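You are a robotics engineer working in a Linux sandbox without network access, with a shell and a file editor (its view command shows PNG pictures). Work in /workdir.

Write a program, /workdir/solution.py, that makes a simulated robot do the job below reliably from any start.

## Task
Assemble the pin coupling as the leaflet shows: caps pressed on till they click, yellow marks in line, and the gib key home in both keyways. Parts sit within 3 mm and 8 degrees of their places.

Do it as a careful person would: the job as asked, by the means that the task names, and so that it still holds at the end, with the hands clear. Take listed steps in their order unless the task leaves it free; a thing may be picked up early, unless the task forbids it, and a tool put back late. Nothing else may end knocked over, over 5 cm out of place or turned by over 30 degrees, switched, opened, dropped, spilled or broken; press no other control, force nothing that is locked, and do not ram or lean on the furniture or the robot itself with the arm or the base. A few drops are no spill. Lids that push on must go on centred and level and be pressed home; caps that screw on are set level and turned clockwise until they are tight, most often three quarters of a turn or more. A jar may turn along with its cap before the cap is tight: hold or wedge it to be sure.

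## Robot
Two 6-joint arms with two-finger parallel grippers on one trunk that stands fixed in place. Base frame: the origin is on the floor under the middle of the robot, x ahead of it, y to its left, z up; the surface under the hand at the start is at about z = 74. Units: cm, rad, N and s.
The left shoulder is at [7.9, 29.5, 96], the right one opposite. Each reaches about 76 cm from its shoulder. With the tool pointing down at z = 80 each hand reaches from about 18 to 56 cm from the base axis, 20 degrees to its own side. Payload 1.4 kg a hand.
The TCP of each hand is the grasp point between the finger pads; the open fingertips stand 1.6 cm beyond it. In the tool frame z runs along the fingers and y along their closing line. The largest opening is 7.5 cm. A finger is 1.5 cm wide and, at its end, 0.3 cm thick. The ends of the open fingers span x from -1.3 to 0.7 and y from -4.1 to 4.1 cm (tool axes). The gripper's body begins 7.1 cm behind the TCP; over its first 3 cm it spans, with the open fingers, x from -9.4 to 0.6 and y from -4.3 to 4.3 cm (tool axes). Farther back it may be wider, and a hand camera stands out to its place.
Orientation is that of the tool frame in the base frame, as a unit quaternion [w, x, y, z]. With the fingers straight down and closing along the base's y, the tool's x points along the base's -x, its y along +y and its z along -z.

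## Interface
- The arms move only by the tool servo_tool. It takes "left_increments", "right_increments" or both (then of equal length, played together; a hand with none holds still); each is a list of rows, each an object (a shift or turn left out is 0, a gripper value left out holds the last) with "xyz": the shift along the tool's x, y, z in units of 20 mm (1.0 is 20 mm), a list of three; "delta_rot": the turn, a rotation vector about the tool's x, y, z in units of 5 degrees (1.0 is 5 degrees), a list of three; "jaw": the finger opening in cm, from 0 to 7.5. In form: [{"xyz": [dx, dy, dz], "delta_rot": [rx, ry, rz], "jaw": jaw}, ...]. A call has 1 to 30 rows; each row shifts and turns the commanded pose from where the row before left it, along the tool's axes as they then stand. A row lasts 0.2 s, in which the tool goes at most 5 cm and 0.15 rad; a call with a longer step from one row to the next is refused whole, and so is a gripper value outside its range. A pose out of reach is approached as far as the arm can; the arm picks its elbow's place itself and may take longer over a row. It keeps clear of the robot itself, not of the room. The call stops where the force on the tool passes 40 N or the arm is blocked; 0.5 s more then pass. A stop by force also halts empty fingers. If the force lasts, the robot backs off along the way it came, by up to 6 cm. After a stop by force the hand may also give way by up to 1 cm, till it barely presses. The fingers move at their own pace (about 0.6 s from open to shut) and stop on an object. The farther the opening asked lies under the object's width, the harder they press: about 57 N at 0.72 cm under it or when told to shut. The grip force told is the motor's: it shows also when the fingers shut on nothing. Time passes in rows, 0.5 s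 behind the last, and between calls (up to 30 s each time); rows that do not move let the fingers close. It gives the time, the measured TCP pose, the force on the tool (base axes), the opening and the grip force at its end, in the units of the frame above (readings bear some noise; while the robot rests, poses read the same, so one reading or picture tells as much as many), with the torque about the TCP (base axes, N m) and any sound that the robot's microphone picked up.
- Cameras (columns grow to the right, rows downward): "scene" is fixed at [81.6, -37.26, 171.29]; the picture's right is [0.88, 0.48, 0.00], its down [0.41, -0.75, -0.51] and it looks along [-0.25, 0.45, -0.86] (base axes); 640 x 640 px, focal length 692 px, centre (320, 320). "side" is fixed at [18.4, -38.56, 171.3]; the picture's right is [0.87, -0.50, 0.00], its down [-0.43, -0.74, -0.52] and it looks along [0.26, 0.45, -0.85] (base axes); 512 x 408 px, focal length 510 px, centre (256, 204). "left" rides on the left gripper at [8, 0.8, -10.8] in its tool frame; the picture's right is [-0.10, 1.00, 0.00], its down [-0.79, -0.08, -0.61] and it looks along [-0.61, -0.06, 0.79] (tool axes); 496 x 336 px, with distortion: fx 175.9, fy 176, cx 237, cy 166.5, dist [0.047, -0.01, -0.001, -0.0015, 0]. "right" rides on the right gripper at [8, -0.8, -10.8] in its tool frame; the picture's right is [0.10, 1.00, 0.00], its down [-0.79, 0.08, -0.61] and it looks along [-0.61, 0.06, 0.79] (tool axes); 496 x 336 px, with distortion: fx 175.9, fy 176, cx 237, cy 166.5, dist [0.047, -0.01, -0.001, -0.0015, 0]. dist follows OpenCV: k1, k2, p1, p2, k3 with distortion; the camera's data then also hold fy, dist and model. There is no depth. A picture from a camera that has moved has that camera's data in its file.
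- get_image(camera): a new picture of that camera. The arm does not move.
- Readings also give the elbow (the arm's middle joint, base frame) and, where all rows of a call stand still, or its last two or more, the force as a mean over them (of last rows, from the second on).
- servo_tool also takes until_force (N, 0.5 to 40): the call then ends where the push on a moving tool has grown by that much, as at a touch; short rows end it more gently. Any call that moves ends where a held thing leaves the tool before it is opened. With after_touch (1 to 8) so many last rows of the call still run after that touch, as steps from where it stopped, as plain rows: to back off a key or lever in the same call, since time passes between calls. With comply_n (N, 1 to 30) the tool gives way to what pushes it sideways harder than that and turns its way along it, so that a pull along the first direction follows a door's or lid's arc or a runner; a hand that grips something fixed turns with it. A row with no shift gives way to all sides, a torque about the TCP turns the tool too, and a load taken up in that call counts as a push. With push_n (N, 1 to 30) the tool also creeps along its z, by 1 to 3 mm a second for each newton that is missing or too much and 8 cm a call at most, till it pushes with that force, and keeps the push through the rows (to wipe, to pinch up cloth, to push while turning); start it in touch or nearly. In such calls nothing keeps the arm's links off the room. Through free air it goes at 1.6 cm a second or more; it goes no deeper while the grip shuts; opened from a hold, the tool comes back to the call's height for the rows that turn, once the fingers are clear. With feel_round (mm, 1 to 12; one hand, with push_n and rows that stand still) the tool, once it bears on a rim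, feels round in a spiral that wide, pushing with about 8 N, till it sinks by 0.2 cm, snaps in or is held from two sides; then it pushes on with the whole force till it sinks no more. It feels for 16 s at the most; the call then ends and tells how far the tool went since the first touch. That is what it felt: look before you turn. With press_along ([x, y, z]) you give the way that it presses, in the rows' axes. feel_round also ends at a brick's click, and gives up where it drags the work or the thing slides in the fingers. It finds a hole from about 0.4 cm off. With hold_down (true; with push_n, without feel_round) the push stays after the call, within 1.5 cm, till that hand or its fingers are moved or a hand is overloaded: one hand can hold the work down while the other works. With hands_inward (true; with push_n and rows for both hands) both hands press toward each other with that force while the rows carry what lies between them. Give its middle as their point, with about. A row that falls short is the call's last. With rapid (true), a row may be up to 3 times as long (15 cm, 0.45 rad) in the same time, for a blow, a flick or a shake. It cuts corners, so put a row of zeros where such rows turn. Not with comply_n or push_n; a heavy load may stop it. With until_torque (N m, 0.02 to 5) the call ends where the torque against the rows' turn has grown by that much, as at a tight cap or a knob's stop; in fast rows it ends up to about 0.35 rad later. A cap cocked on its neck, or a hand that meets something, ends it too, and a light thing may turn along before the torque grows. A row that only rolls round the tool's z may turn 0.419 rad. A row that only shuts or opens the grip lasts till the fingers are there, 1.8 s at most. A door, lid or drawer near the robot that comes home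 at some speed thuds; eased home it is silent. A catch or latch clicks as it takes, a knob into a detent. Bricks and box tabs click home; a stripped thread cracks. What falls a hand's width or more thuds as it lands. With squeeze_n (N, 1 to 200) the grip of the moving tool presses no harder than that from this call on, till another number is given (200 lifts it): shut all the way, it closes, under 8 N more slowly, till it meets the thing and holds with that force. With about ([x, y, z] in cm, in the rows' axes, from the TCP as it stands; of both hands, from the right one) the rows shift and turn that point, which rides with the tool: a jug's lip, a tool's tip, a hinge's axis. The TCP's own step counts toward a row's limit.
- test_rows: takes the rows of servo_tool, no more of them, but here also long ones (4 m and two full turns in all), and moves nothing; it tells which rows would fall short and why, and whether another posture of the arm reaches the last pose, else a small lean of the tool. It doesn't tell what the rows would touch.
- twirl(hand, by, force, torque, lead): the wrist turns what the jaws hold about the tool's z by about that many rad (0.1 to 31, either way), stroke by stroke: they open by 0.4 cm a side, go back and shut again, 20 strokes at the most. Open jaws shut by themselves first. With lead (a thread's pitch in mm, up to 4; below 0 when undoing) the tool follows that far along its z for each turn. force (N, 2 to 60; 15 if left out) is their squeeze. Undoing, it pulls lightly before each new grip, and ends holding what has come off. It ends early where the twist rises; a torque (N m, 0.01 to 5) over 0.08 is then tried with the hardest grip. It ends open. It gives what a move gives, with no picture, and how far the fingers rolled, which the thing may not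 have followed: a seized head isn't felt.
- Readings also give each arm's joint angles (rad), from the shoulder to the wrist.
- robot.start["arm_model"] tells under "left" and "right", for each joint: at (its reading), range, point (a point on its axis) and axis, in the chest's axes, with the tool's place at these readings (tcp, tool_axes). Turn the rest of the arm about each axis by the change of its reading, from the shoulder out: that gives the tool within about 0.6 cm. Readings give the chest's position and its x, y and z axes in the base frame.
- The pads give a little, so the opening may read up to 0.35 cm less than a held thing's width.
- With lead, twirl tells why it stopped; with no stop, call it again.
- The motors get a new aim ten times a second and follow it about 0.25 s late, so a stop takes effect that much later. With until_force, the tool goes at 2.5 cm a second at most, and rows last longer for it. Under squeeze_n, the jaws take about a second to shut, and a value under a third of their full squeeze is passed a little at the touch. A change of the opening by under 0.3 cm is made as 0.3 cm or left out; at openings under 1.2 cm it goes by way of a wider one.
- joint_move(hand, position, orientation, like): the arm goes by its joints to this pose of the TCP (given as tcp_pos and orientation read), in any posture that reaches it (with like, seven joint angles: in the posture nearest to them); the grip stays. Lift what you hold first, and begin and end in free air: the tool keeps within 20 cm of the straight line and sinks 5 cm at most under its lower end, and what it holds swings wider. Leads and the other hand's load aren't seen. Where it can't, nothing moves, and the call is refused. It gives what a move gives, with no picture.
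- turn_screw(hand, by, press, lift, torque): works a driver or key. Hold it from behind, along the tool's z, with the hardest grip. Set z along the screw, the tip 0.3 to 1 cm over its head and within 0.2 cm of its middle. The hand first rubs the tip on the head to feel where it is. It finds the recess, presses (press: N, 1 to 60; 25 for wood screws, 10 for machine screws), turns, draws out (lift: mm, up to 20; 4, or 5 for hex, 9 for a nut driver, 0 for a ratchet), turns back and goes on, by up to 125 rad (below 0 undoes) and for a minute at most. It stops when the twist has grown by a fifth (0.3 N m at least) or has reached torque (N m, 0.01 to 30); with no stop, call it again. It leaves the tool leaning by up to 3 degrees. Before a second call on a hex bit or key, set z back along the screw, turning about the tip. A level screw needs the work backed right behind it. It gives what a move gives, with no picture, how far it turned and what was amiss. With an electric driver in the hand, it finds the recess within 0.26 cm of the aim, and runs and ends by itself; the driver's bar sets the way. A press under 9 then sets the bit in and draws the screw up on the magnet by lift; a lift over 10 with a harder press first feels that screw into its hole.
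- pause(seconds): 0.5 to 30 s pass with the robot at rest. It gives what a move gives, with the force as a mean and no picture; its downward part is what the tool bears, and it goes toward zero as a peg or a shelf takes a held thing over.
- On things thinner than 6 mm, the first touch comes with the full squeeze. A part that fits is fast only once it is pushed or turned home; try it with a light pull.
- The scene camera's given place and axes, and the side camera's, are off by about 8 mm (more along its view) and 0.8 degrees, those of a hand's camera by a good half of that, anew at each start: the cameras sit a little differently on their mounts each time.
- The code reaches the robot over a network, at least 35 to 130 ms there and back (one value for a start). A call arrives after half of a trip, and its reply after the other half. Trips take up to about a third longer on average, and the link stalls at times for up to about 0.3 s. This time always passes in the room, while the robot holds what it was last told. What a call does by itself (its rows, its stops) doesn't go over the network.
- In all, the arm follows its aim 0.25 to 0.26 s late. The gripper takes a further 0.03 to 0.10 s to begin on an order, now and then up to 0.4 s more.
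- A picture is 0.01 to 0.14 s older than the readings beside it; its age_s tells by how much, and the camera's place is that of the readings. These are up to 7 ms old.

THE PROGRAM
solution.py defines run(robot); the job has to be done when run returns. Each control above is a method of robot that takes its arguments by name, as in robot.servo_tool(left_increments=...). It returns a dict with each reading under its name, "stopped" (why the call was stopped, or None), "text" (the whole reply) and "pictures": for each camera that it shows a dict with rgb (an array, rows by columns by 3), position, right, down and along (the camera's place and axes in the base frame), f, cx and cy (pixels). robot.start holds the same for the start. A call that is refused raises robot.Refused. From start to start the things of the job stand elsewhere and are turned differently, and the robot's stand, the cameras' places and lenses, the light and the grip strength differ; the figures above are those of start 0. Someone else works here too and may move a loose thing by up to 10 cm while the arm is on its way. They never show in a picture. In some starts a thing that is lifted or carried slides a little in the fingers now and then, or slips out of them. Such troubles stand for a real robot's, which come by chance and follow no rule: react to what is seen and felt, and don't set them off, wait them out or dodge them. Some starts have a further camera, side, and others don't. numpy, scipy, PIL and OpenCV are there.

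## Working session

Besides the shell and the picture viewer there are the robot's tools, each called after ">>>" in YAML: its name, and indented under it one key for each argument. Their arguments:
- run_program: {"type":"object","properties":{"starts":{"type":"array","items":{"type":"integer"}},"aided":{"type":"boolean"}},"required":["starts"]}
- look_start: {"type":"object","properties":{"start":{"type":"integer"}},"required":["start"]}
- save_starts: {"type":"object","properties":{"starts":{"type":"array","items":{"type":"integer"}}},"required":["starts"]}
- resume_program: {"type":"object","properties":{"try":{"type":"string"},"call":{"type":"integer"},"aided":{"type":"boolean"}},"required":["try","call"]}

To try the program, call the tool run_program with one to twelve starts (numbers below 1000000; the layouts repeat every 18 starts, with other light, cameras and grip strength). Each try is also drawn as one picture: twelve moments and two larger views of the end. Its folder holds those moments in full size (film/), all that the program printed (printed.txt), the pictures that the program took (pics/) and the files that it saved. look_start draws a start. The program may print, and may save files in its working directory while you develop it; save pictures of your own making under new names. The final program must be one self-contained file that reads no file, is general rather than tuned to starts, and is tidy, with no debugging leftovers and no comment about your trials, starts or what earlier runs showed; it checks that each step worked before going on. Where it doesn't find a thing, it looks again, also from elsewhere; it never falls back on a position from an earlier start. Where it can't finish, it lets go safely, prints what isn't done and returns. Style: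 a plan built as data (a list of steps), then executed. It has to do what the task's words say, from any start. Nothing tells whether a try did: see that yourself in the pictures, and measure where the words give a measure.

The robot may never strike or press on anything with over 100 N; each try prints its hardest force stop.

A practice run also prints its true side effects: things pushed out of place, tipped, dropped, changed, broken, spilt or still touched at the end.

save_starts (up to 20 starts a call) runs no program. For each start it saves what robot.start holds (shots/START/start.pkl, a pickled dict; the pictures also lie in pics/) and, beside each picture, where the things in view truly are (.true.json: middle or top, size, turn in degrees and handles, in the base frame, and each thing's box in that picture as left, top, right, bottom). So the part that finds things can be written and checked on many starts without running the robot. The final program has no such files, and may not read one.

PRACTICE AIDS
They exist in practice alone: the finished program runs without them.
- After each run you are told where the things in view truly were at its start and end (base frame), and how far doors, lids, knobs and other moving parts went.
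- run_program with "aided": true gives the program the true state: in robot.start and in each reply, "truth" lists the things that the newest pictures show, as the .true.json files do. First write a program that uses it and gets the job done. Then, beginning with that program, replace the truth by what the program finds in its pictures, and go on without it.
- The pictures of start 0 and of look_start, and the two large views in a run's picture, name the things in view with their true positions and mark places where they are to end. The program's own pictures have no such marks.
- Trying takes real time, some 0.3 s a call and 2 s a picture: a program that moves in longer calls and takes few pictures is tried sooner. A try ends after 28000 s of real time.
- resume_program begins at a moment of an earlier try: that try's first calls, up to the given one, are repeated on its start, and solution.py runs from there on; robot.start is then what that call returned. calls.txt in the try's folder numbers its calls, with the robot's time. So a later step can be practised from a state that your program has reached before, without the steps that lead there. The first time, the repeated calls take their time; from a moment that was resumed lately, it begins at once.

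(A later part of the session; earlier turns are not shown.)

>>> run_program:
  starts: [196,197,198,199,200,201,202,203,204,205,206,207]

```text
start 196: the program ran to its end; ended at 710 s after 700 calls; force stops 0; side effects: none; picture: runs/030_start196/film.png
truly, at the start (base frame, cm): drive pin middle [60.3, 24.1, 76.2], turned 174.0 degrees; brass pin washer middle [41.9, 36.3, 76.2], turned -89.0 degrees; rubber buffer middle [38.0, -8.6, 74.8], turned -106.0 degrees; drive pin middle [55.5, 8.9, 76.2], turned -114.0 degrees; brass pin washer middle [42.0, 31.5, 76.2], turned -89.0 degrees; rubber buffer middle [50.8, -23.8, 74.8], turned -55.0 degrees; drive pin middle [27.3, 8.1, 76.2], turned -100.0 degrees; brass pin washer middle [42.0, 26.7, 76.2], turned -89.0 degrees; rubber buffer middle [33.8, 6.1, 74.8], turned 73.0 degrees; drive pin middle [43.6, -5.8, 76.2], turned -156.0 degrees; brass pin washer middle [42.1, 21.9, 76.2], turned -89.0 degrees; rubber buffer middle [35.1, -45.6, 74.8], turned 160.0 degrees; centring piece middle [60.6, 13.4, 75.1], turned -29.0 degrees; upper coupling half middle [57.2, -7.1, 75.7], turned -133.0 degrees; keywayed shaft middle [57.1, 44.9, 77.1], turned 53.0 degrees; gib key middle [50.3, 23.9, 76.5], turned -97.0 degrees
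truly, at the end (base frame, cm): drive pin middle [43.6, 1.6, 80.2], turned 175.0 degrees; brass pin washer middle [43.6, 1.7, 79.9], turned -89.0 degrees; rubber buffer middle [48.4, 1.7, 80.9], turned -87.0 degrees; drive pin middle [48.4, 6.5, 80.2], turned -85.0 degrees; brass pin washer middle [43.6, 6.5, 79.9], turned -107.0 degrees; rubber buffer middle [43.6, 6.5, 80.9], turned -55.0 degrees; drive pin middle [43.6, 6.5, 80.2], turned -55.0 degrees; brass pin washer middle [48.4, 1.6, 79.9], turned -105.0 degrees; rubber buffer middle [48.4, 6.5, 80.9], turned 117.0 degrees; drive pin middle [48.4, 1.7, 80.2], turned -142.0 degrees; brass pin washer middle [48.4, 6.5, 79.9], turned -61.0 degrees; rubber buffer middle [43.6, 1.7, 80.9], turned -126.0 degrees; centring piece middle [46.0, 4.1, 79.7], turned -42.0 degrees; upper coupling half middle [46.0, 4.1, 81.9], turned -90.0 degrees; keywayed shaft middle [46.0, 4.1, 83.9], turned -93.0 degrees; gib key middle [46.0, 2.7, 83.0], turned -89.0 degrees
The coupling is assembled.

start 197: the program ran to its end; ended at 708 s after 729 calls; force stops 0; side effects: none; picture: runs/030_start197/film.png
truly, at the start (base frame, cm): drive pin middle [64.0, 1.6, 76.2], turned -148.0 degrees; brass pin washer middle [48.6, 29.4, 76.2], turned -100.0 degrees; rubber buffer middle [48.8, -49.7, 74.8], turned 136.0 degrees; drive pin middle [35.4, -8.9, 76.2], turned 154.0 degrees; brass pin washer middle [47.7, 24.7, 76.2], turned -100.0 degrees; rubber buffer middle [37.4, -23.2, 74.8], turned -49.0 degrees; drive pin middle [53.0, 8.9, 76.2], turned 107.0 degrees; brass pin washer middle [46.9, 20.0, 76.2], turned -100.0 degrees; rubber buffer middle [60.1, -21.9, 74.8], turned -11.0 degrees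; drive pin middle [32.5, 23.0, 76.2], turned 113.0 degrees; brass pin washer middle [46.0, 15.3, 76.2], turned -100.0 degrees; rubber buffer middle [39.7, -9.4, 74.8], turned 154.0 degrees; centring piece middle [30.4, 18.2, 75.1], turned -2.0 degrees; upper coupling half middle [47.9, -22.0, 75.7], turned -45.0 degrees; keywayed shaft middle [39.0, -2.0, 77.1], turned 105.0 degrees; gib key middle [59.4, 10.3, 76.5], turned -120.0 degrees
truly, at the end (base frame, cm): brass pin washer middle [48.6, -8.4, 79.9], turned -103.0 degrees; rubber buffer middle [48.6, -8.4, 80.9], turned -161.0 degrees; drive pin middle [48.6, -3.6, 80.2], turned 125.0 degrees; brass pin washer middle [48.5, -3.6, 79.9], turned -134.0 degrees; rubber buffer middle [48.5, -3.6, 80.9], turned -46.0 degrees; drive pin middle [53.4, -8.4, 80.2], turned 46.0 degrees; brass pin washer middle [53.4, -8.4, 79.9], turned -121.0 degrees; rubber buffer middle [53.4, -8.3, 80.9], turned -14.0 degrees; drive pin middle [48.6, -8.4, 80.2], turned 85.0 degrees; rubber buffer middle [53.4, -3.5, 80.9], turned 122.0 degrees; upper coupling half middle [51.0, -5.9, 81.9], turned -89.0 degrees; keywayed shaft middle [51.0, -5.8, 83.9], turned -91.0 degrees; gib key middle [51.0, -7.3, 83.0], turned -91.0 degrees; red retaining cap middle [53.4, -3.6, 82.3], turned -51.0 degrees; red retaining cap middle [48.6, -3.6, 82.3], turned 121.0 degrees; red retaining cap middle [53.4, -8.4, 82.3], turned -83.0 degrees
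The coupling is assembled.

start 198: the program ran to its end; ended at 836 s after 880 calls; force stops 0; side effects: none; picture: runs/030_start198/film.png
truly, at the start (base frame, cm): drive pin middle [50.2, 20.8, 76.2], turned 7.0 degrees; brass pin washer middle [46.9, 43.9, 76.2], turned -93.0 degrees; rubber buffer middle [64.2, 5.8, 74.8], turned -58.0 degrees; drive pin middle [37.8, 54.5, 76.2], turned -46.0 degrees; brass pin washer middle [46.6, 39.1, 76.2], turned -93.0 degrees; rubber buffer middle [49.4, -28.2, 74.8], turned 151.0 degrees; drive pin middle [39.2, 22.4, 76.2], turned -52.0 degrees; brass pin washer middle [46.4, 34.3, 76.2], turned -93.0 degrees; rubber buffer middle [59.6, -5.1, 74.8], turned 113.0 degrees; drive pin middle [43.5, 16.4, 76.2], turned -126.0 degrees; brass pin washer middle [46.1, 29.5, 76.2], turned -93.0 degrees; rubber buffer middle [48.1, -9.7, 74.8], turned 7.0 degrees; centring piece middle [64.9, 24.8, 75.1], turned 125.0 degrees; upper coupling half middle [64.4, -18.5, 75.7], turned 171.0 degrees; keywayed shaft middle [49.2, 57.2, 77.1], turned 2.0 degrees; gib key middle [56.8, 32.4, 76.5], turned -99.0 degrees
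truly, at the end (base frame, cm): drive pin middle [53.4, 11.4, 80.2], turned 24.0 degrees; brass pin washer middle [48.6, 6.6, 79.9], turned -88.0 degrees; rubber buffer middle [53.4, 11.4, 80.9], turned -11.0 degrees; drive pin middle [48.6, 6.6, 80.2], turned -89.0 degrees; brass pin washer middle [48.6, 11.4, 79.9], turned -120.0 degrees; rubber buffer middle [48.6, 6.7, 80.9], turned -163.0 degrees; drive pin middle [48.6, 11.4, 80.2], turned -67.0 degrees; brass pin washer middle [53.4, 6.6, 79.9], turned -120.0 degrees; rubber buffer middle [53.4, 6.6, 80.9], turned 84.0 degrees; drive pin middle [53.4, 6.6, 80.2], turned -141.0 degrees; brass pin washer middle [53.4, 11.4, 79.9], turned -73.0 degrees; rubber buffer middle [48.6, 11.5, 80.9], turned 27.0 degrees; centring piece middle [51.0, 9.1, 79.7], turned 96.0 degrees; upper coupling half middle [51.0, 9.1, 81.9], turned -91.0 degrees; keywayed shaft middle [51.0, 9.1, 83.9], turned -92.0 degrees; gib key middle [51.0, 7.7, 83.0], turned -91.0 degrees
The coupling is assembled.

start 199: the program ran to its end; ended at 1181 s after 1010 calls; force stops 0; side effects: none; picture: runs/030_start199/film.png
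truly, at the start (base frame, cm): drive pin middle [29.3, 29.2, 76.2], turned 81.0 degrees; brass pin washer middle [47.7, 34.2, 76.2], turned -102.0 degrees; rubber buffer middle [34.2, -19.5, 74.8], turned -138.0 degrees; drive pin middle [62.2, 2.9, 76.2], turned 83.0 degrees; brass pin washer middle [46.7, 29.5, 76.2], turned -102.0 degrees; rubber buffer middle [67.7, 2.7, 74.8], turned 179.0 degrees; drive pin middle [41.6, 8.7, 76.2], turned 162.0 degrees; brass pin washer middle [45.7, 24.8, 76.2], turned -102.0 degrees; rubber buffer middle [40.8, -23.4, 74.8], turned -127.0 degrees; drive pin middle [58.8, 1.7, 74.8], turned -122.0 degrees; brass pin washer middle [44.8, 20.1, 76.2], turned -102.0 degrees; rubber buffer middle [32.6, -23.8, 74.8], turned 88.0 degrees; centring piece middle [55.2, 19.8, 75.1], turned 152.0 degrees; upper coupling half middle [49.4, -13.8, 75.7], turned 68.0 degrees; keywayed shaft middle [65.5, 42.7, 77.1], turned -138.0 degrees; gib key middle [59.9, 22.2, 76.5], turned -88.0 degrees
truly, at the end (base frame, cm): rubber buffer middle [48.5, 6.5, 80.9], turned -134.0 degrees; rubber buffer middle [53.4, 6.5, 80.9], turned -153.0 degrees; rubber buffer middle [53.4, 1.7, 80.9], turned -66.0 degrees; rubber buffer middle [48.5, 1.7, 80.9], turned 62.0 degrees; upper coupling half middle [51.0, 4.1, 81.9], turned -90.0 degrees; keywayed shaft middle [51.0, 4.1, 83.9], turned -92.0 degrees; gib key middle [51.0, 2.7, 83.0], turned -89.0 degrees; red retaining cap middle [48.6, 1.6, 82.3], turned -36.0 degrees; red retaining cap middle [53.4, 1.6, 82.3], turned 158.0 degrees; red retaining cap middle [48.6, 6.4, 82.3], turned 71.0 degrees; red retaining cap middle [53.4, 6.4, 82.3], turned -157.0 degrees; pin block middle [38.0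, 31.0, 75.0], turned -90.0 degrees; washer rail middle [46.2, 27.2, 75.2], turned -102.0 degrees; shaft block middle [59.5, 29.0, 75.0], turned -88.0 degrees
the buffer isn't where it was
the upper half left the fingers
The coupling is assembled.

start 200: the program ran to its end; ended at 787 s after 710 calls; force stops 0; side effects: none; picture: runs/030_start200/film.png
truly, at the start (base frame, cm): drive pin middle [58.6, -6.1, 76.2], turned -134.0 degrees; brass pin washer middle [39.4, 27.2, 76.2], turned -85.0 degrees; rubber buffer middle [53.7, 5.2, 74.8], turned -130.0 degrees; drive pin middle [46.2, 4.6, 76.2], turned -156.0 degrees; brass pin washer middle [39.8, 22.4, 76.2], turned -85.0 degrees; rubber buffer middle [36.1, -4.9, 74.8], turned 32.0 degrees; drive pin middle [60.1, 23.0, 76.2], turned -34.0 degrees; brass pin washer middle [40.3, 17.7, 76.2], turned -85.0 degrees; rubber buffer middle [53.9, -44.6, 74.8], turned 145.0 degrees; drive pin middle [60.1, 5.6, 76.2], turned -39.0 degrees; brass pin washer middle [40.7, 12.9, 76.2], turned -85.0 degrees; rubber buffer middle [34.3, -48.9, 74.8], turned -142.0 degrees; centring piece middle [49.1, 10.8, 75.1], turned -34.0 degrees; upper coupling half middle [34.1, -21.8, 75.7], turned 179.0 degrees; keywayed shaft middle [39.3, 2.7, 77.1], turned 25.0 degrees; gib key middle [53.4, 12.7, 76.5], turned -92.0 degrees
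truly, at the end (base frame, cm): rubber buffer middle [48.4, -3.6, 80.9], turned -99.0 degrees; rubber buffer middle [48.5, -8.4, 80.9], turned 21.0 degrees; rubber buffer middle [43.6, -3.6, 80.9], turned 172.0 degrees; drive pin middle [43.6, -3.6, 80.2], turned -53.0 degrees; rubber buffer middle [43.6, -8.4, 80.9], turned -82.0 degrees; upper coupling half middle [46.1, -5.9, 81.9], turned -90.0 degrees; keywayed shaft middle [46.1, -5.9, 83.9], turned -90.0 degrees; gib key middle [46.1, -7.3, 83.0], turned -90.0 degrees; red retaining cap middle [43.6, -3.6, 82.3], turned -94.0 degrees; red retaining cap middle [43.6, -8.4, 82.3], turned 34.0 degrees; red retaining cap middle [48.4, -3.6, 82.3], turned -149.0 degrees; red retaining cap middle [48.4, -8.4, 82.3], turned 146.0 degrees; pin block middle [33.1, 20.8, 75.0], turned -91.0 degrees; washer rail middle [40.0, 20.0, 75.2], turned -85.0 degrees; shaft block middle [53.4, 19.4, 75.0], turned -92.0 degrees
the buffer isn't where it was
no room to put the gib key in as it is held
The coupling is assembled.

start 201: the program ran to its end; ended at 885 s after 845 calls; force stops 0; side effects: none; picture: runs/030_start201/film.png
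truly, at the start (base frame, cm): drive pin middle [43.6, 11.6, 76.2], turned 29.0 degrees; brass pin washer middle [49.5, 27.3, 76.2], turned -93.0 degrees; rubber buffer middle [34.3, -25.3, 74.8], turned -138.0 degrees; drive pin middle [34.7, 0.8, 76.2], turned 91.0 degrees; brass pin washer middle [49.2, 22.5, 76.2], turned -93.0 degrees; rubber buffer middle [54.7, -42.9, 74.8], turned -160.0 degrees; drive pin middle [68.2, 20.7, 76.2], turned 169.0 degrees; brass pin washer middle [49.0, 17.7, 76.2], turned -93.0 degrees; rubber buffer middle [48.8, -22.7, 74.8], turned -117.0 degrees; drive pin middle [39.2, -22.0, 76.2], turned -147.0 degrees; brass pin washer middle [48.7, 13.0, 76.2], turned -93.0 degrees; rubber buffer middle [33.3, -38.9, 74.8], turned 68.0 degrees; centring piece middle [66.5, 2.2, 75.1], turned 161.0 degrees; upper coupling half middle [60.6, -28.7, 75.7], turned -48.0 degrees; keywayed shaft middle [69.3, 15.5, 77.1], turned 87.0 degrees; gib key middle [56.1, 8.4, 76.5], turned -94.0 degrees
truly, at the end (base frame, cm): drive pin middle [48.6, -8.6, 80.2], turned -27.0 degrees; rubber buffer middle [53.3, -13.4, 80.9], turned -155.0 degrees; drive pin middle [53.4, -13.4, 80.2], turned 45.0 degrees; rubber buffer middle [48.5, -13.4, 80.9], turned -125.0 degrees; rubber buffer middle [53.3, -8.6, 80.9], turned -103.0 degrees; drive pin middle [53.4, -8.6, 80.2], turned -133.0 degrees; rubber buffer middle [48.5, -8.6, 80.9], turned 97.0 degrees; centring piece middle [51.0, -11.0, 79.7], turned 159.0 degrees; upper coupling half middle [50.9, -11.0, 81.9], turned -90.0 degrees; keywayed shaft middle [50.9, -10.9, 83.9], turned -90.0 degrees; gib key middle [51.0, -12.3, 83.0], turned -90.0 degrees; red retaining cap middle [48.6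, -13.4, 82.3], turned -149.0 degrees; red retaining cap middle [53.4, -8.6, 82.3], turned -83.0 degrees; red retaining cap middle [53.4, -13.4, 82.3], turned -106.0 degrees; red retaining cap middle [48.6, -8.6, 82.3], turned -21.0 degrees; pin block middle [38.0, 15.9, 75.0], turned -90.0 degrees
the left hand can't reach that far
no room to put the gib key in as it is held
The coupling is assembled.

start 202: the program ran to its end; ended at 906 s after 810 calls; force stops 0; side effects: none; picture: runs/030_start202/film.png
truly, at the start (base frame, cm): drive pin middle [43.3, 7.3, 75.0], turned 130.0 degrees; brass pin washer middle [49.6, 21.8, 76.2], turned -99.0 degrees; rubber buffer middle [38.4, -45.6, 74.8], turned -146.0 degrees; drive pin middle [45.3, -13.0, 77.0], turned -85.0 degrees; brass pin washer middle [48.8, 17.1, 76.2], turned -99.0 degrees; rubber buffer middle [38.9, -52.5, 74.8], turned 26.0 degrees; drive pin middle [37.0, -5.9, 76.2], turned -26.0 degrees; brass pin washer middle [48.1, 12.3, 76.2], turned -99.0 degrees; rubber buffer middle [62.4, -12.9, 74.8], turned 121.0 degrees; drive pin middle [41.1, -5.5, 76.2], turned -58.0 degrees; brass pin washer middle [47.4, 7.6, 76.2], turned -99.0 degrees; rubber buffer middle [64.1, -36.5, 74.8], turned -54.0 degrees; centring piece middle [46.1, -3.4, 75.1], turned -41.0 degrees; upper coupling half middle [47.4, -39.2, 75.7], turned 10.0 degrees; keywayed shaft middle [64.6, 1.6, 77.1], turned 174.0 degrees; gib key middle [57.5, 12.5, 76.5], turned -90.0 degrees
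truly, at the end (base frame, cm): drive pin middle [48.6, -13.4, 80.2], turned -126.0 degrees; brass pin washer middle [48.6, -13.4, 79.9], turned -117.0 degrees; rubber buffer middle [48.6, -8.5, 80.9], turned -101.0 degrees; drive pin middle [53.4, -8.5, 80.2], turned -73.0 degrees; brass pin washer middle [48.6, -8.6, 79.9], turned -120.0 degrees; rubber buffer middle [48.6, -13.3, 80.9], turned 78.0 degrees; drive pin middle [48.6, -8.6, 80.1], turned -90.0 degrees; brass pin washer middle [53.4, -13.4, 79.9], turned -167.0 degrees; rubber buffer middle [53.4, -8.5, 80.9], turned 113.0 degrees; drive pin middle [53.4, -13.4, 80.2], turned -87.0 degrees; brass pin washer middle [53.4, -8.5, 79.9], turned -106.0 degrees; rubber buffer middle [53.4, -13.3, 80.9], turned -42.0 degrees; centring piece middle [51.0, -10.9, 79.7], turned -102.0 degrees; upper coupling half middle [51.0, -10.9, 81.9], turned -90.0 degrees; keywayed shaft middle [51.0, -10.9, 83.9], turned -91.0 degrees; gib key middle [51.0, -12.3, 83.0], turned -90.0 degrees
The coupling is assembled.

start 203: the program ran to its end; ended at 914 s after 794 calls; force stops 0; side effects: none; picture: runs/030_start203/film.png
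truly, at the start (base frame, cm): drive pin middle [64.3, 13.4, 76.2], turned -71.0 degrees; brass pin washer middle [38.0, 28.2, 76.2], turned -90.0 degrees; rubber buffer middle [21.7, -3.4, 74.8], turned 32.0 degrees; drive pin middle [34.2, 6.3, 76.2], turned -21.0 degrees; brass pin washer middle [38.0, 23.4, 76.2], turned -90.0 degrees; rubber buffer middle [21.7, -41.5, 74.8], turned -23.0 degrees; drive pin middle [21.7, 20.9, 76.2], turned 27.0 degrees; brass pin washer middle [38.0, 18.6, 76.2], turned -90.0 degrees; rubber buffer middle [43.6, -32.0, 74.8], turned -60.0 degrees; drive pin middle [54.8, 30.4, 76.2], turned -124.0 degrees; brass pin washer middle [38.0, 13.8, 76.2], turned -90.0 degrees; rubber buffer middle [29.3, -11.1, 74.8], turned 101.0 degrees; centring piece middle [28.8, 5.8, 75.1], turned -173.0 degrees; upper coupling half middle [32.7, -21.5, 75.7], turned 29.0 degrees; keywayed shaft middle [49.5, -0.4, 77.1], turned -7.0 degrees; gib key middle [45.8, 14.0, 76.5], turned -88.0 degrees
truly, at the end (base frame, cm): drive pin middle [43.4, -8.4, 80.2], turned -83.0 degrees; brass pin washer middle [38.6, -8.4, 79.9], turned 167.0 degrees; rubber buffer middle [43.4, -8.4, 80.9], turned -87.0 degrees; drive pin middle [43.4, -3.6, 80.2], turned -35.0 degrees; brass pin washer middle [38.6, -3.5, 79.9], turned -121.0 degrees; rubber buffer middle [38.6, -8.4, 80.9], turned 82.0 degrees; drive pin middle [38.6, -3.6, 80.1], turned 101.0 degrees; brass pin washer middle [43.4, -8.4, 79.9], turned -120.0 degrees; rubber buffer middle [38.6, -3.6, 80.9], turned -45.0 degrees; drive pin middle [38.6, -8.4, 80.2], turned 163.0 degrees; brass pin washer middle [43.4, -3.6, 79.9], turned -105.0 degrees; rubber buffer middle [43.4, -3.6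, 80.9], turned 71.0 degrees; centring piece middle [41.0, -6.0, 79.7], turned 156.0 degrees; upper coupling half middle [41.0, -5.9, 81.9], turned -90.0 degrees; keywayed shaft middle [41.0, -5.9, 83.9], turned -91.0 degrees; gib key middle [41.0, -7.3, 83.0], turned -90.0 degrees
no room to put the gib key in as it is held
The coupling is assembled.

start 204: the program ran to its end; ended at 1349 s after 1223 calls; force stops 0; side effects: none; picture: runs/030_start204/film.png
truly, at the start (base frame, cm): drive pin middle [69.8, 10.7, 76.2], turned -125.0 degrees; brass pin washer middle [52.2, 24.6, 76.2], turned -88.0 degrees; rubber buffer middle [41.7, -37.6, 74.8], turned 179.0 degrees; drive pin middle [49.2, 30.7, 76.2], turned 22.0 degrees; brass pin washer middle [52.3, 19.8, 76.2], turned -88.0 degrees; rubber buffer middle [46.3, -26.1, 74.8], turned 162.0 degrees; drive pin middle [42.5, 9.7, 76.2], turned 26.0 degrees; brass pin washer middle [52.5, 15.0, 76.2], turned -88.0 degrees; rubber buffer middle [38.5, -12.9, 74.8], turned -69.0 degrees; drive pin middle [40.0, -6.8, 76.2], turned -150.0 degrees; brass pin washer middle [52.6, 10.2, 76.2], turned -88.0 degrees; rubber buffer middle [54.9, -27.2, 74.8], turned -131.0 degrees; centring piece middle [50.5, 39.0, 75.1], turned -106.0 degrees; upper coupling half middle [60.9, -17.4, 75.7], turned -151.0 degrees; keywayed shaft middle [51.9, 44.7, 77.1], turned 10.0 degrees; gib key middle [63.0, 24.6, 76.5], turned -82.0 degrees
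truly, at the end (base frame, cm): brass pin washer middle [52.0, -9.6, 75.1], turned -15.0 degrees; rubber buffer middle [53.7, -3.3, 80.2], turned 141.0 degrees; drive pin middle [52.0, -9.6, 75.1], turned 13.0 degrees; brass pin washer middle [53.5, 1.4, 79.9], turned -106.0 degrees; rubber buffer middle [58.5, -3.4, 80.9], turned 152.0 degrees; rubber buffer middle [58.4, 1.5, 80.9], turned -81.0 degrees; rubber buffer middle [53.5, 1.4, 80.9], turned -87.0 degrees; centring piece middle [56.0, -1.0, 79.7], turned 159.0 degrees; upper coupling half middle [60.9, -17.4, 75.7], turned -151.0 degrees; keywayed shaft middle [51.9, 44.7, 77.1], turned 10.0 degrees; gib key middle [63.0, 24.6, 76.5], turned -82.0 degrees; red retaining cap middle [58.4, -3.4, 82.3], turned 65.0 degrees; red retaining cap middle [58.4, 1.4, 82.3], turned -133.0 degrees; red retaining cap middle [53.6, 1.4, 82.3], turned 97.0 degrees; red retaining cap middle [56.4, -3.8, 80.0], turned -85.0 degrees; pin block middle [43.0, 26.0, 75.0], turned -90.0 degrees
the centring piece left the fingers
the buffer isn't where it was
the buffer hasn't stayed in its place
the cap doesn't go in
the cap doesn't go in
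the cap doesn't go in
the cap doesn't go in
the cap left the fingers
the cap hasn't stayed in its place
no cap can be found or reached
Not done: cap 4, upper half, shaft, gib key

start 205: the program ran to its end; ended at 963 s after 834 calls; force stops 0; side effects: none; picture: runs/030_start205/film.png
truly, at the start (base frame, cm): drive pin middle [33.1, 25.9, 76.2], turned -53.0 degrees; brass pin washer middle [48.6, 25.8, 76.2], turned -86.0 degrees; rubber buffer middle [49.6, -0.3, 74.8], turned 48.0 degrees; drive pin middle [51.7, 4.9, 76.2], turned -104.0 degrees; brass pin washer middle [48.9, 21.0, 76.2], turned -86.0 degrees; rubber buffer middle [41.1, -13.6, 74.8], turned 69.0 degrees; drive pin middle [42.3, 23.5, 76.2], turned 142.0 degrees; brass pin washer middle [49.3, 16.3, 76.2], turned -86.0 degrees; rubber buffer middle [31.8, -36.4, 74.8], turned -88.0 degrees; drive pin middle [55.8, 27.8, 76.2], turned -74.0 degrees; brass pin washer middle [49.6, 11.5, 76.2], turned -86.0 degrees; rubber buffer middle [37.6, -19.3, 74.8], turned -122.0 degrees; centring piece middle [66.5, 24.7, 75.1], turned 24.0 degrees; upper coupling half middle [54.9, -49.5, 75.7], turned -100.0 degrees; keywayed shaft middle [61.6, -12.5, 77.1], turned -31.0 degrees; gib key middle [68.6, -2.5, 76.5], turned -78.0 degrees
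truly, at the end (base frame, cm): rubber buffer middle [53.4, -13.4, 80.9], turned 42.0 degrees; rubber buffer middle [48.6, -13.4, 80.9], turned -41.0 degrees; rubber buffer middle [48.6, -8.6, 80.9], turned -138.0 degrees; upper coupling half middle [51.0, -10.9, 81.9], turned -90.0 degrees; keywayed shaft middle [51.1, -10.9, 83.9], turned -97.0 degrees; gib key middle [68.6, -2.8, 76.5], turned -124.0 degrees; red retaining cap middle [48.6, -13.4, 82.3], turned 50.0 degrees; red retaining cap middle [53.4, -13.4, 82.3], turned 72.0 degrees; red retaining cap middle [48.6, -8.6, 82.3], turned -179.0 degrees; red retaining cap middle [53.4, -8.6, 82.3], turned 145.0 degrees; pin block middle [38.0, 16.0, 75.0], turned -90.0 degrees; washer rail middle [49.1, 18.7, 75.2], turned -86.0 degrees
no way for the right hand
the shaft isn't where it was
the gib key binds in its rack
no gib key can be found or reached
Not done: gib key

start 206: the program ran to its end; ended at 950 s after 841 calls; force stops 1, the hardest at 49 N; side effects: none; picture: runs/030_start206/film.png
truly, at the start (base frame, cm): drive pin middle [62.2, 22.7, 76.2], turned 61.0 degrees; brass pin washer middle [37.7, 17.3, 76.2], turned -101.0 degrees; rubber buffer middle [32.4, -36.4, 74.8], turned 95.0 degrees; drive pin middle [50.9, -10.8, 76.2], turned 90.0 degrees; brass pin washer middle [36.8, 12.6, 76.2], turned -101.0 degrees; rubber buffer middle [48.4, -32.0, 74.8], turned -106.0 degrees; drive pin middle [30.7, -10.1, 76.2], turned 142.0 degrees; brass pin washer middle [35.9, 7.9, 76.2], turned -101.0 degrees; rubber buffer middle [53.5, -27.9, 74.8], turned 19.0 degrees; drive pin middle [44.3, -21.0, 77.0], turned 12.0 degrees; brass pin washer middle [35.1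, 3.1, 76.2], turned -101.0 degrees; rubber buffer middle [43.2, -38.4, 74.8], turned 16.0 degrees; centring piece middle [38.1, 23.8, 75.1], turned -169.0 degrees; upper coupling half middle [41.3, -55.8, 75.7], turned 107.0 degrees; keywayed shaft middle [43.1, 20.4, 77.1], turned 146.0 degrees; gib key middle [49.0, 4.2, 76.5], turned -90.0 degrees
truly, at the end (base frame, cm): drive pin middle [38.6, -18.4, 80.2], turned -27.0 degrees; brass pin washer middle [38.6, -18.4, 79.9], turned -59.0 degrees; rubber buffer middle [38.6, -13.6, 80.9], turned 115.0 degrees; drive pin middle [43.4, -13.6, 80.2], turned 93.0 degrees; brass pin washer middle [38.6, -13.6, 79.9], turned -165.0 degrees; rubber buffer middle [43.4, -18.4, 80.9], turned -118.0 degrees; drive pin middle [38.6, -13.6, 80.2], turned 101.0 degrees; brass pin washer middle [43.4, -18.4, 79.9], turned -165.0 degrees; rubber buffer middle [43.4, -13.6, 80.9], turned 48.0 degrees; drive pin middle [43.4, -18.4, 80.2], turned 56.0 degrees; brass pin washer middle [43.4, -13.6, 79.9], turned -132.0 degrees; rubber buffer middle [38.6, -18.3, 80.9], turned 51.0 degrees; centring piece middle [41.0, -16.0, 79.7], turned 146.0 degrees; upper coupling half middle [41.0, -16.0, 81.9], turned -91.0 degrees; keywayed shaft middle [41.0, -16.0, 83.9], turned -90.0 degrees; gib key middle [41.0, -17.5, 83.0], turned -91.0 degrees
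the pin isn't where it was
The coupling is assembled.

start 207: the program ran to its end; ended at 962 s after 851 calls; force stops 0; side effects: none; picture: runs/030_start207/film.png
truly, at the start (base frame, cm): drive pin middle [69.0, 32.5, 76.2], turned -111.0 degrees; brass pin washer middle [45.0, 30.2, 76.2], turned -74.0 degrees; rubber buffer middle [35.8, -11.8, 74.8], turned -34.0 degrees; drive pin middle [43.9, 41.5, 76.2], turned 27.0 degrees; brass pin washer middle [46.4, 25.6, 76.2], turned -74.0 degrees; rubber buffer middle [47.0, -25.1, 74.8], turned 58.0 degrees; drive pin middle [63.9, 22.3, 76.2], turned 136.0 degrees; brass pin washer middle [47.7, 21.0, 76.2], turned -74.0 degrees; rubber buffer middle [52.3, -6.0, 74.8], turned 40.0 degrees; drive pin middle [34.8, 0.7, 76.2], turned -147.0 degrees; brass pin washer middle [49.1, 16.4, 76.2], turned -74.0 degrees; rubber buffer middle [40.8, -20.5, 74.8], turned 95.0 degrees; centring piece middle [65.5, 39.3, 75.1], turned -101.0 degrees; upper coupling half middle [50.9, -15.7, 75.7], turned -3.0 degrees; keywayed shaft middle [42.3, 10.5, 77.1], turned 29.0 degrees; gib key middle [58.7, 28.9, 76.5], turned -86.0 degrees
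truly, at the end (base frame, cm): brass pin washer middle [48.6, 1.6, 79.9], turned -60.0 degrees; rubber buffer middle [53.3, 1.7, 80.9], turned -6.0 degrees; drive pin middle [48.6, 1.6, 80.2], turned -32.0 degrees; brass pin washer middle [48.6, 6.4, 79.9], turned -75.0 degrees; rubber buffer middle [48.6, 1.6, 80.9], turned 86.0 degrees; brass pin washer middle [53.3, 1.7, 79.9], turned -94.0 degrees; rubber buffer middle [53.4, 6.4, 80.9], turned 54.0 degrees; brass pin washer middle [53.4, 6.4, 79.9], turned -45.0 degrees; rubber buffer middle [48.5, 6.4, 80.9], turned 95.0 degrees; centring piece middle [51.0, 4.0, 79.7], turned -148.0 degrees; upper coupling half middle [55.9, -12.9, 75.7], turned -6.0 degrees; keywayed shaft middle [42.3, 10.5, 77.1], turned 29.0 degrees; gib key middle [58.7, 28.9, 76.5], turned -86.0 degrees; red retaining cap middle [53.4, 6.4, 82.3], turned 178.0 degrees; red retaining cap middle [53.4, 1.6, 82.3], turned 51.0 degrees; red retaining cap middle [48.6, 6.4, 82.3], turned 154.0 degrees
the cap hasn't stayed in its place
the cap left the fingers
no cap can be found or reached
Not done: cap 4, upper half, shaft, gib key
```

```bash
cd /workdir && cmp solution.py v/final_030.py && echo same && ls runs | tail -15 && nproc && uptime && for s in 204 205 207; do echo == $s; cat runs/030_start$s/printed.txt | head -30; wc -l runs/030_start$s/calls.txt; done
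```

```text
same
029_start193
029_start194
029_start195
030_start196
030_start197
030_start198
030_start199
030_start200
030_start201
030_start202
030_start203
030_start204
030_start205
030_start206
030_start207
2
 11:04:56 up 22:23,  0 users,  load average: 0.08, 0.11, 0.27
== 204
the centring piece left the fingers
the buffer isn't where it was
the buffer hasn't stayed in its place
the cap doesn't go in
the cap doesn't go in
the cap doesn't go in
the cap doesn't go in
the cap left the fingers
the cap hasn't stayed in its place
no cap can be found or reached
Not done: cap 4, upper half, shaft, gib key
1223 runs/030_start204/calls.txt
== 205
no way for the right hand
the shaft isn't where it was
the gib key binds in its rack
no gib key can be found or reached
Not done: gib key
834 runs/030_start205/calls.txt
== 207
the cap hasn't stayed in its place
the cap left the fingers
no cap can be found or reached
Not done: cap 4, upper half, shaft, gib key
851 runs/030_start207/calls.txt
```

```bash
cd /workdir && for d in runs/030_start*; do echo $d $(stat -c %y $d/calls.txt | cut -c12-19) $(stat -c %y $d/pics | cut -c12-19) $(ls $d/pics | wc -l) $(wc -l < $d/calls.txt) $(ls -lt --time-style=full-iso $d/pics | tail -1 | awk '{print $7}' | cut -c1-8); done; cat p/90_plan.py
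```

```text
runs/030_start196 00:00:00 10:42:48 754 700 00:00:00
runs/030_start197 00:00:00 10:42:20 770 729 00:00:00
runs/030_start198 00:00:00 10:47:58 946 880 00:00:00
runs/030_start199 00:00:00 10:53:34 1052 1010 00:00:00
runs/030_start200 00:00:00 10:43:22 758 710 00:00:00
runs/030_start201 00:00:00 10:46:39 900 845 00:00:00
runs/030_start202 00:00:00 10:46:55 852 810 00:00:00
runs/030_start203 00:00:00 10:48:38 848 794 00:00:00
runs/030_start204 00:00:00 11:02:51 1296 1223 00:00:00
runs/030_start205 00:00:00 10:47:34 870 834 00:00:00
runs/030_start206 00:00:00 10:49:54 876 841 00:00:00
runs/030_start207 00:00:00 10:51:03 906 851 00:00:00


# ---------------------------------------------------------------- the plan

@dataclass
class Step:
    name: str
    kind: Kind
    on: str          # the step whose part carries it
    at: tuple        # its place in that part's frame
    rims: tuple      # the rest is as in Seat
    bite: float
    force: float = 0.0
    clicks: bool = False


PINS = list(enumerate(sorted(PIN_PLACES), 1))
PLAN = [
    Step("centring piece", CENTRING, "lower half", (0, 0, FLANGE_TOP - 0.6), (0.6,), 0.35),
    *[Step(f"pin {i}", PIN, "lower half", (*at, FLANGE_TOP - 1.3), (1.3,), 1.0) for i, at in PINS],
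    *[Step(f"washer {i}", WASHER, f"pin {i}", (0, 0, 1.8), (2.7,), 1.7) for i, _ in PINS],
    *[Step(f"buffer {i}", BUFFER, f"pin {i}", (0, 0, 2.2), (2.3,), 1.9, 20) for i, _ in PINS],
    *[Step(f"cap {i}", CAP, f"pin {i}", (0, 0, 3.9), (0.6,), 0.45, 25, clicks=True) for i, _ in PINS],
    Step("upper half", UPPER, "lower half", (0, 0, FLANGE_TOP + 1.0), (2.75, 1.5), 1.2),
    Step("shaft", SHAFT, "upper half", (0, 0, 0.6), (2.8,), 2.4),
    Step("gib key", KEY, "upper half", (0, 1.02, HUB_TOP - 2.5), (5.9, 2.5), 2.1, 20),
]


def find_base(worker):
    worker.lookout.first_look()
    for swing in (0.0, 0.5, -0.5):
        worker.lookout.survey(swing)
        if worker.scene.all(BASE):
            return worker.scene.all(BASE)[0]
    raise GiveUp("the lower half can't be found")


def carry_out(worker, step, done):
    seat = Seat(done[step.on], pose(step.at), step.rims, step.bite, step.force, step.clicks)
    done[step.name] = worker.fit_part(step.kind, seat)


def run(robot):
    worker, done = Worker(robot), {}
    try:
        done["lower half"] = find_base(worker)
        for step in PLAN:
            carry_out(worker, step, done)
    except GiveUp as reason:
        print(reason)
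    finally:
        worker.stand_down()
        left = [step.name for step in PLAN if step.name not in done]
        print("Not done: " + ", ".join(left) if left else "The coupling is assembled.")
```

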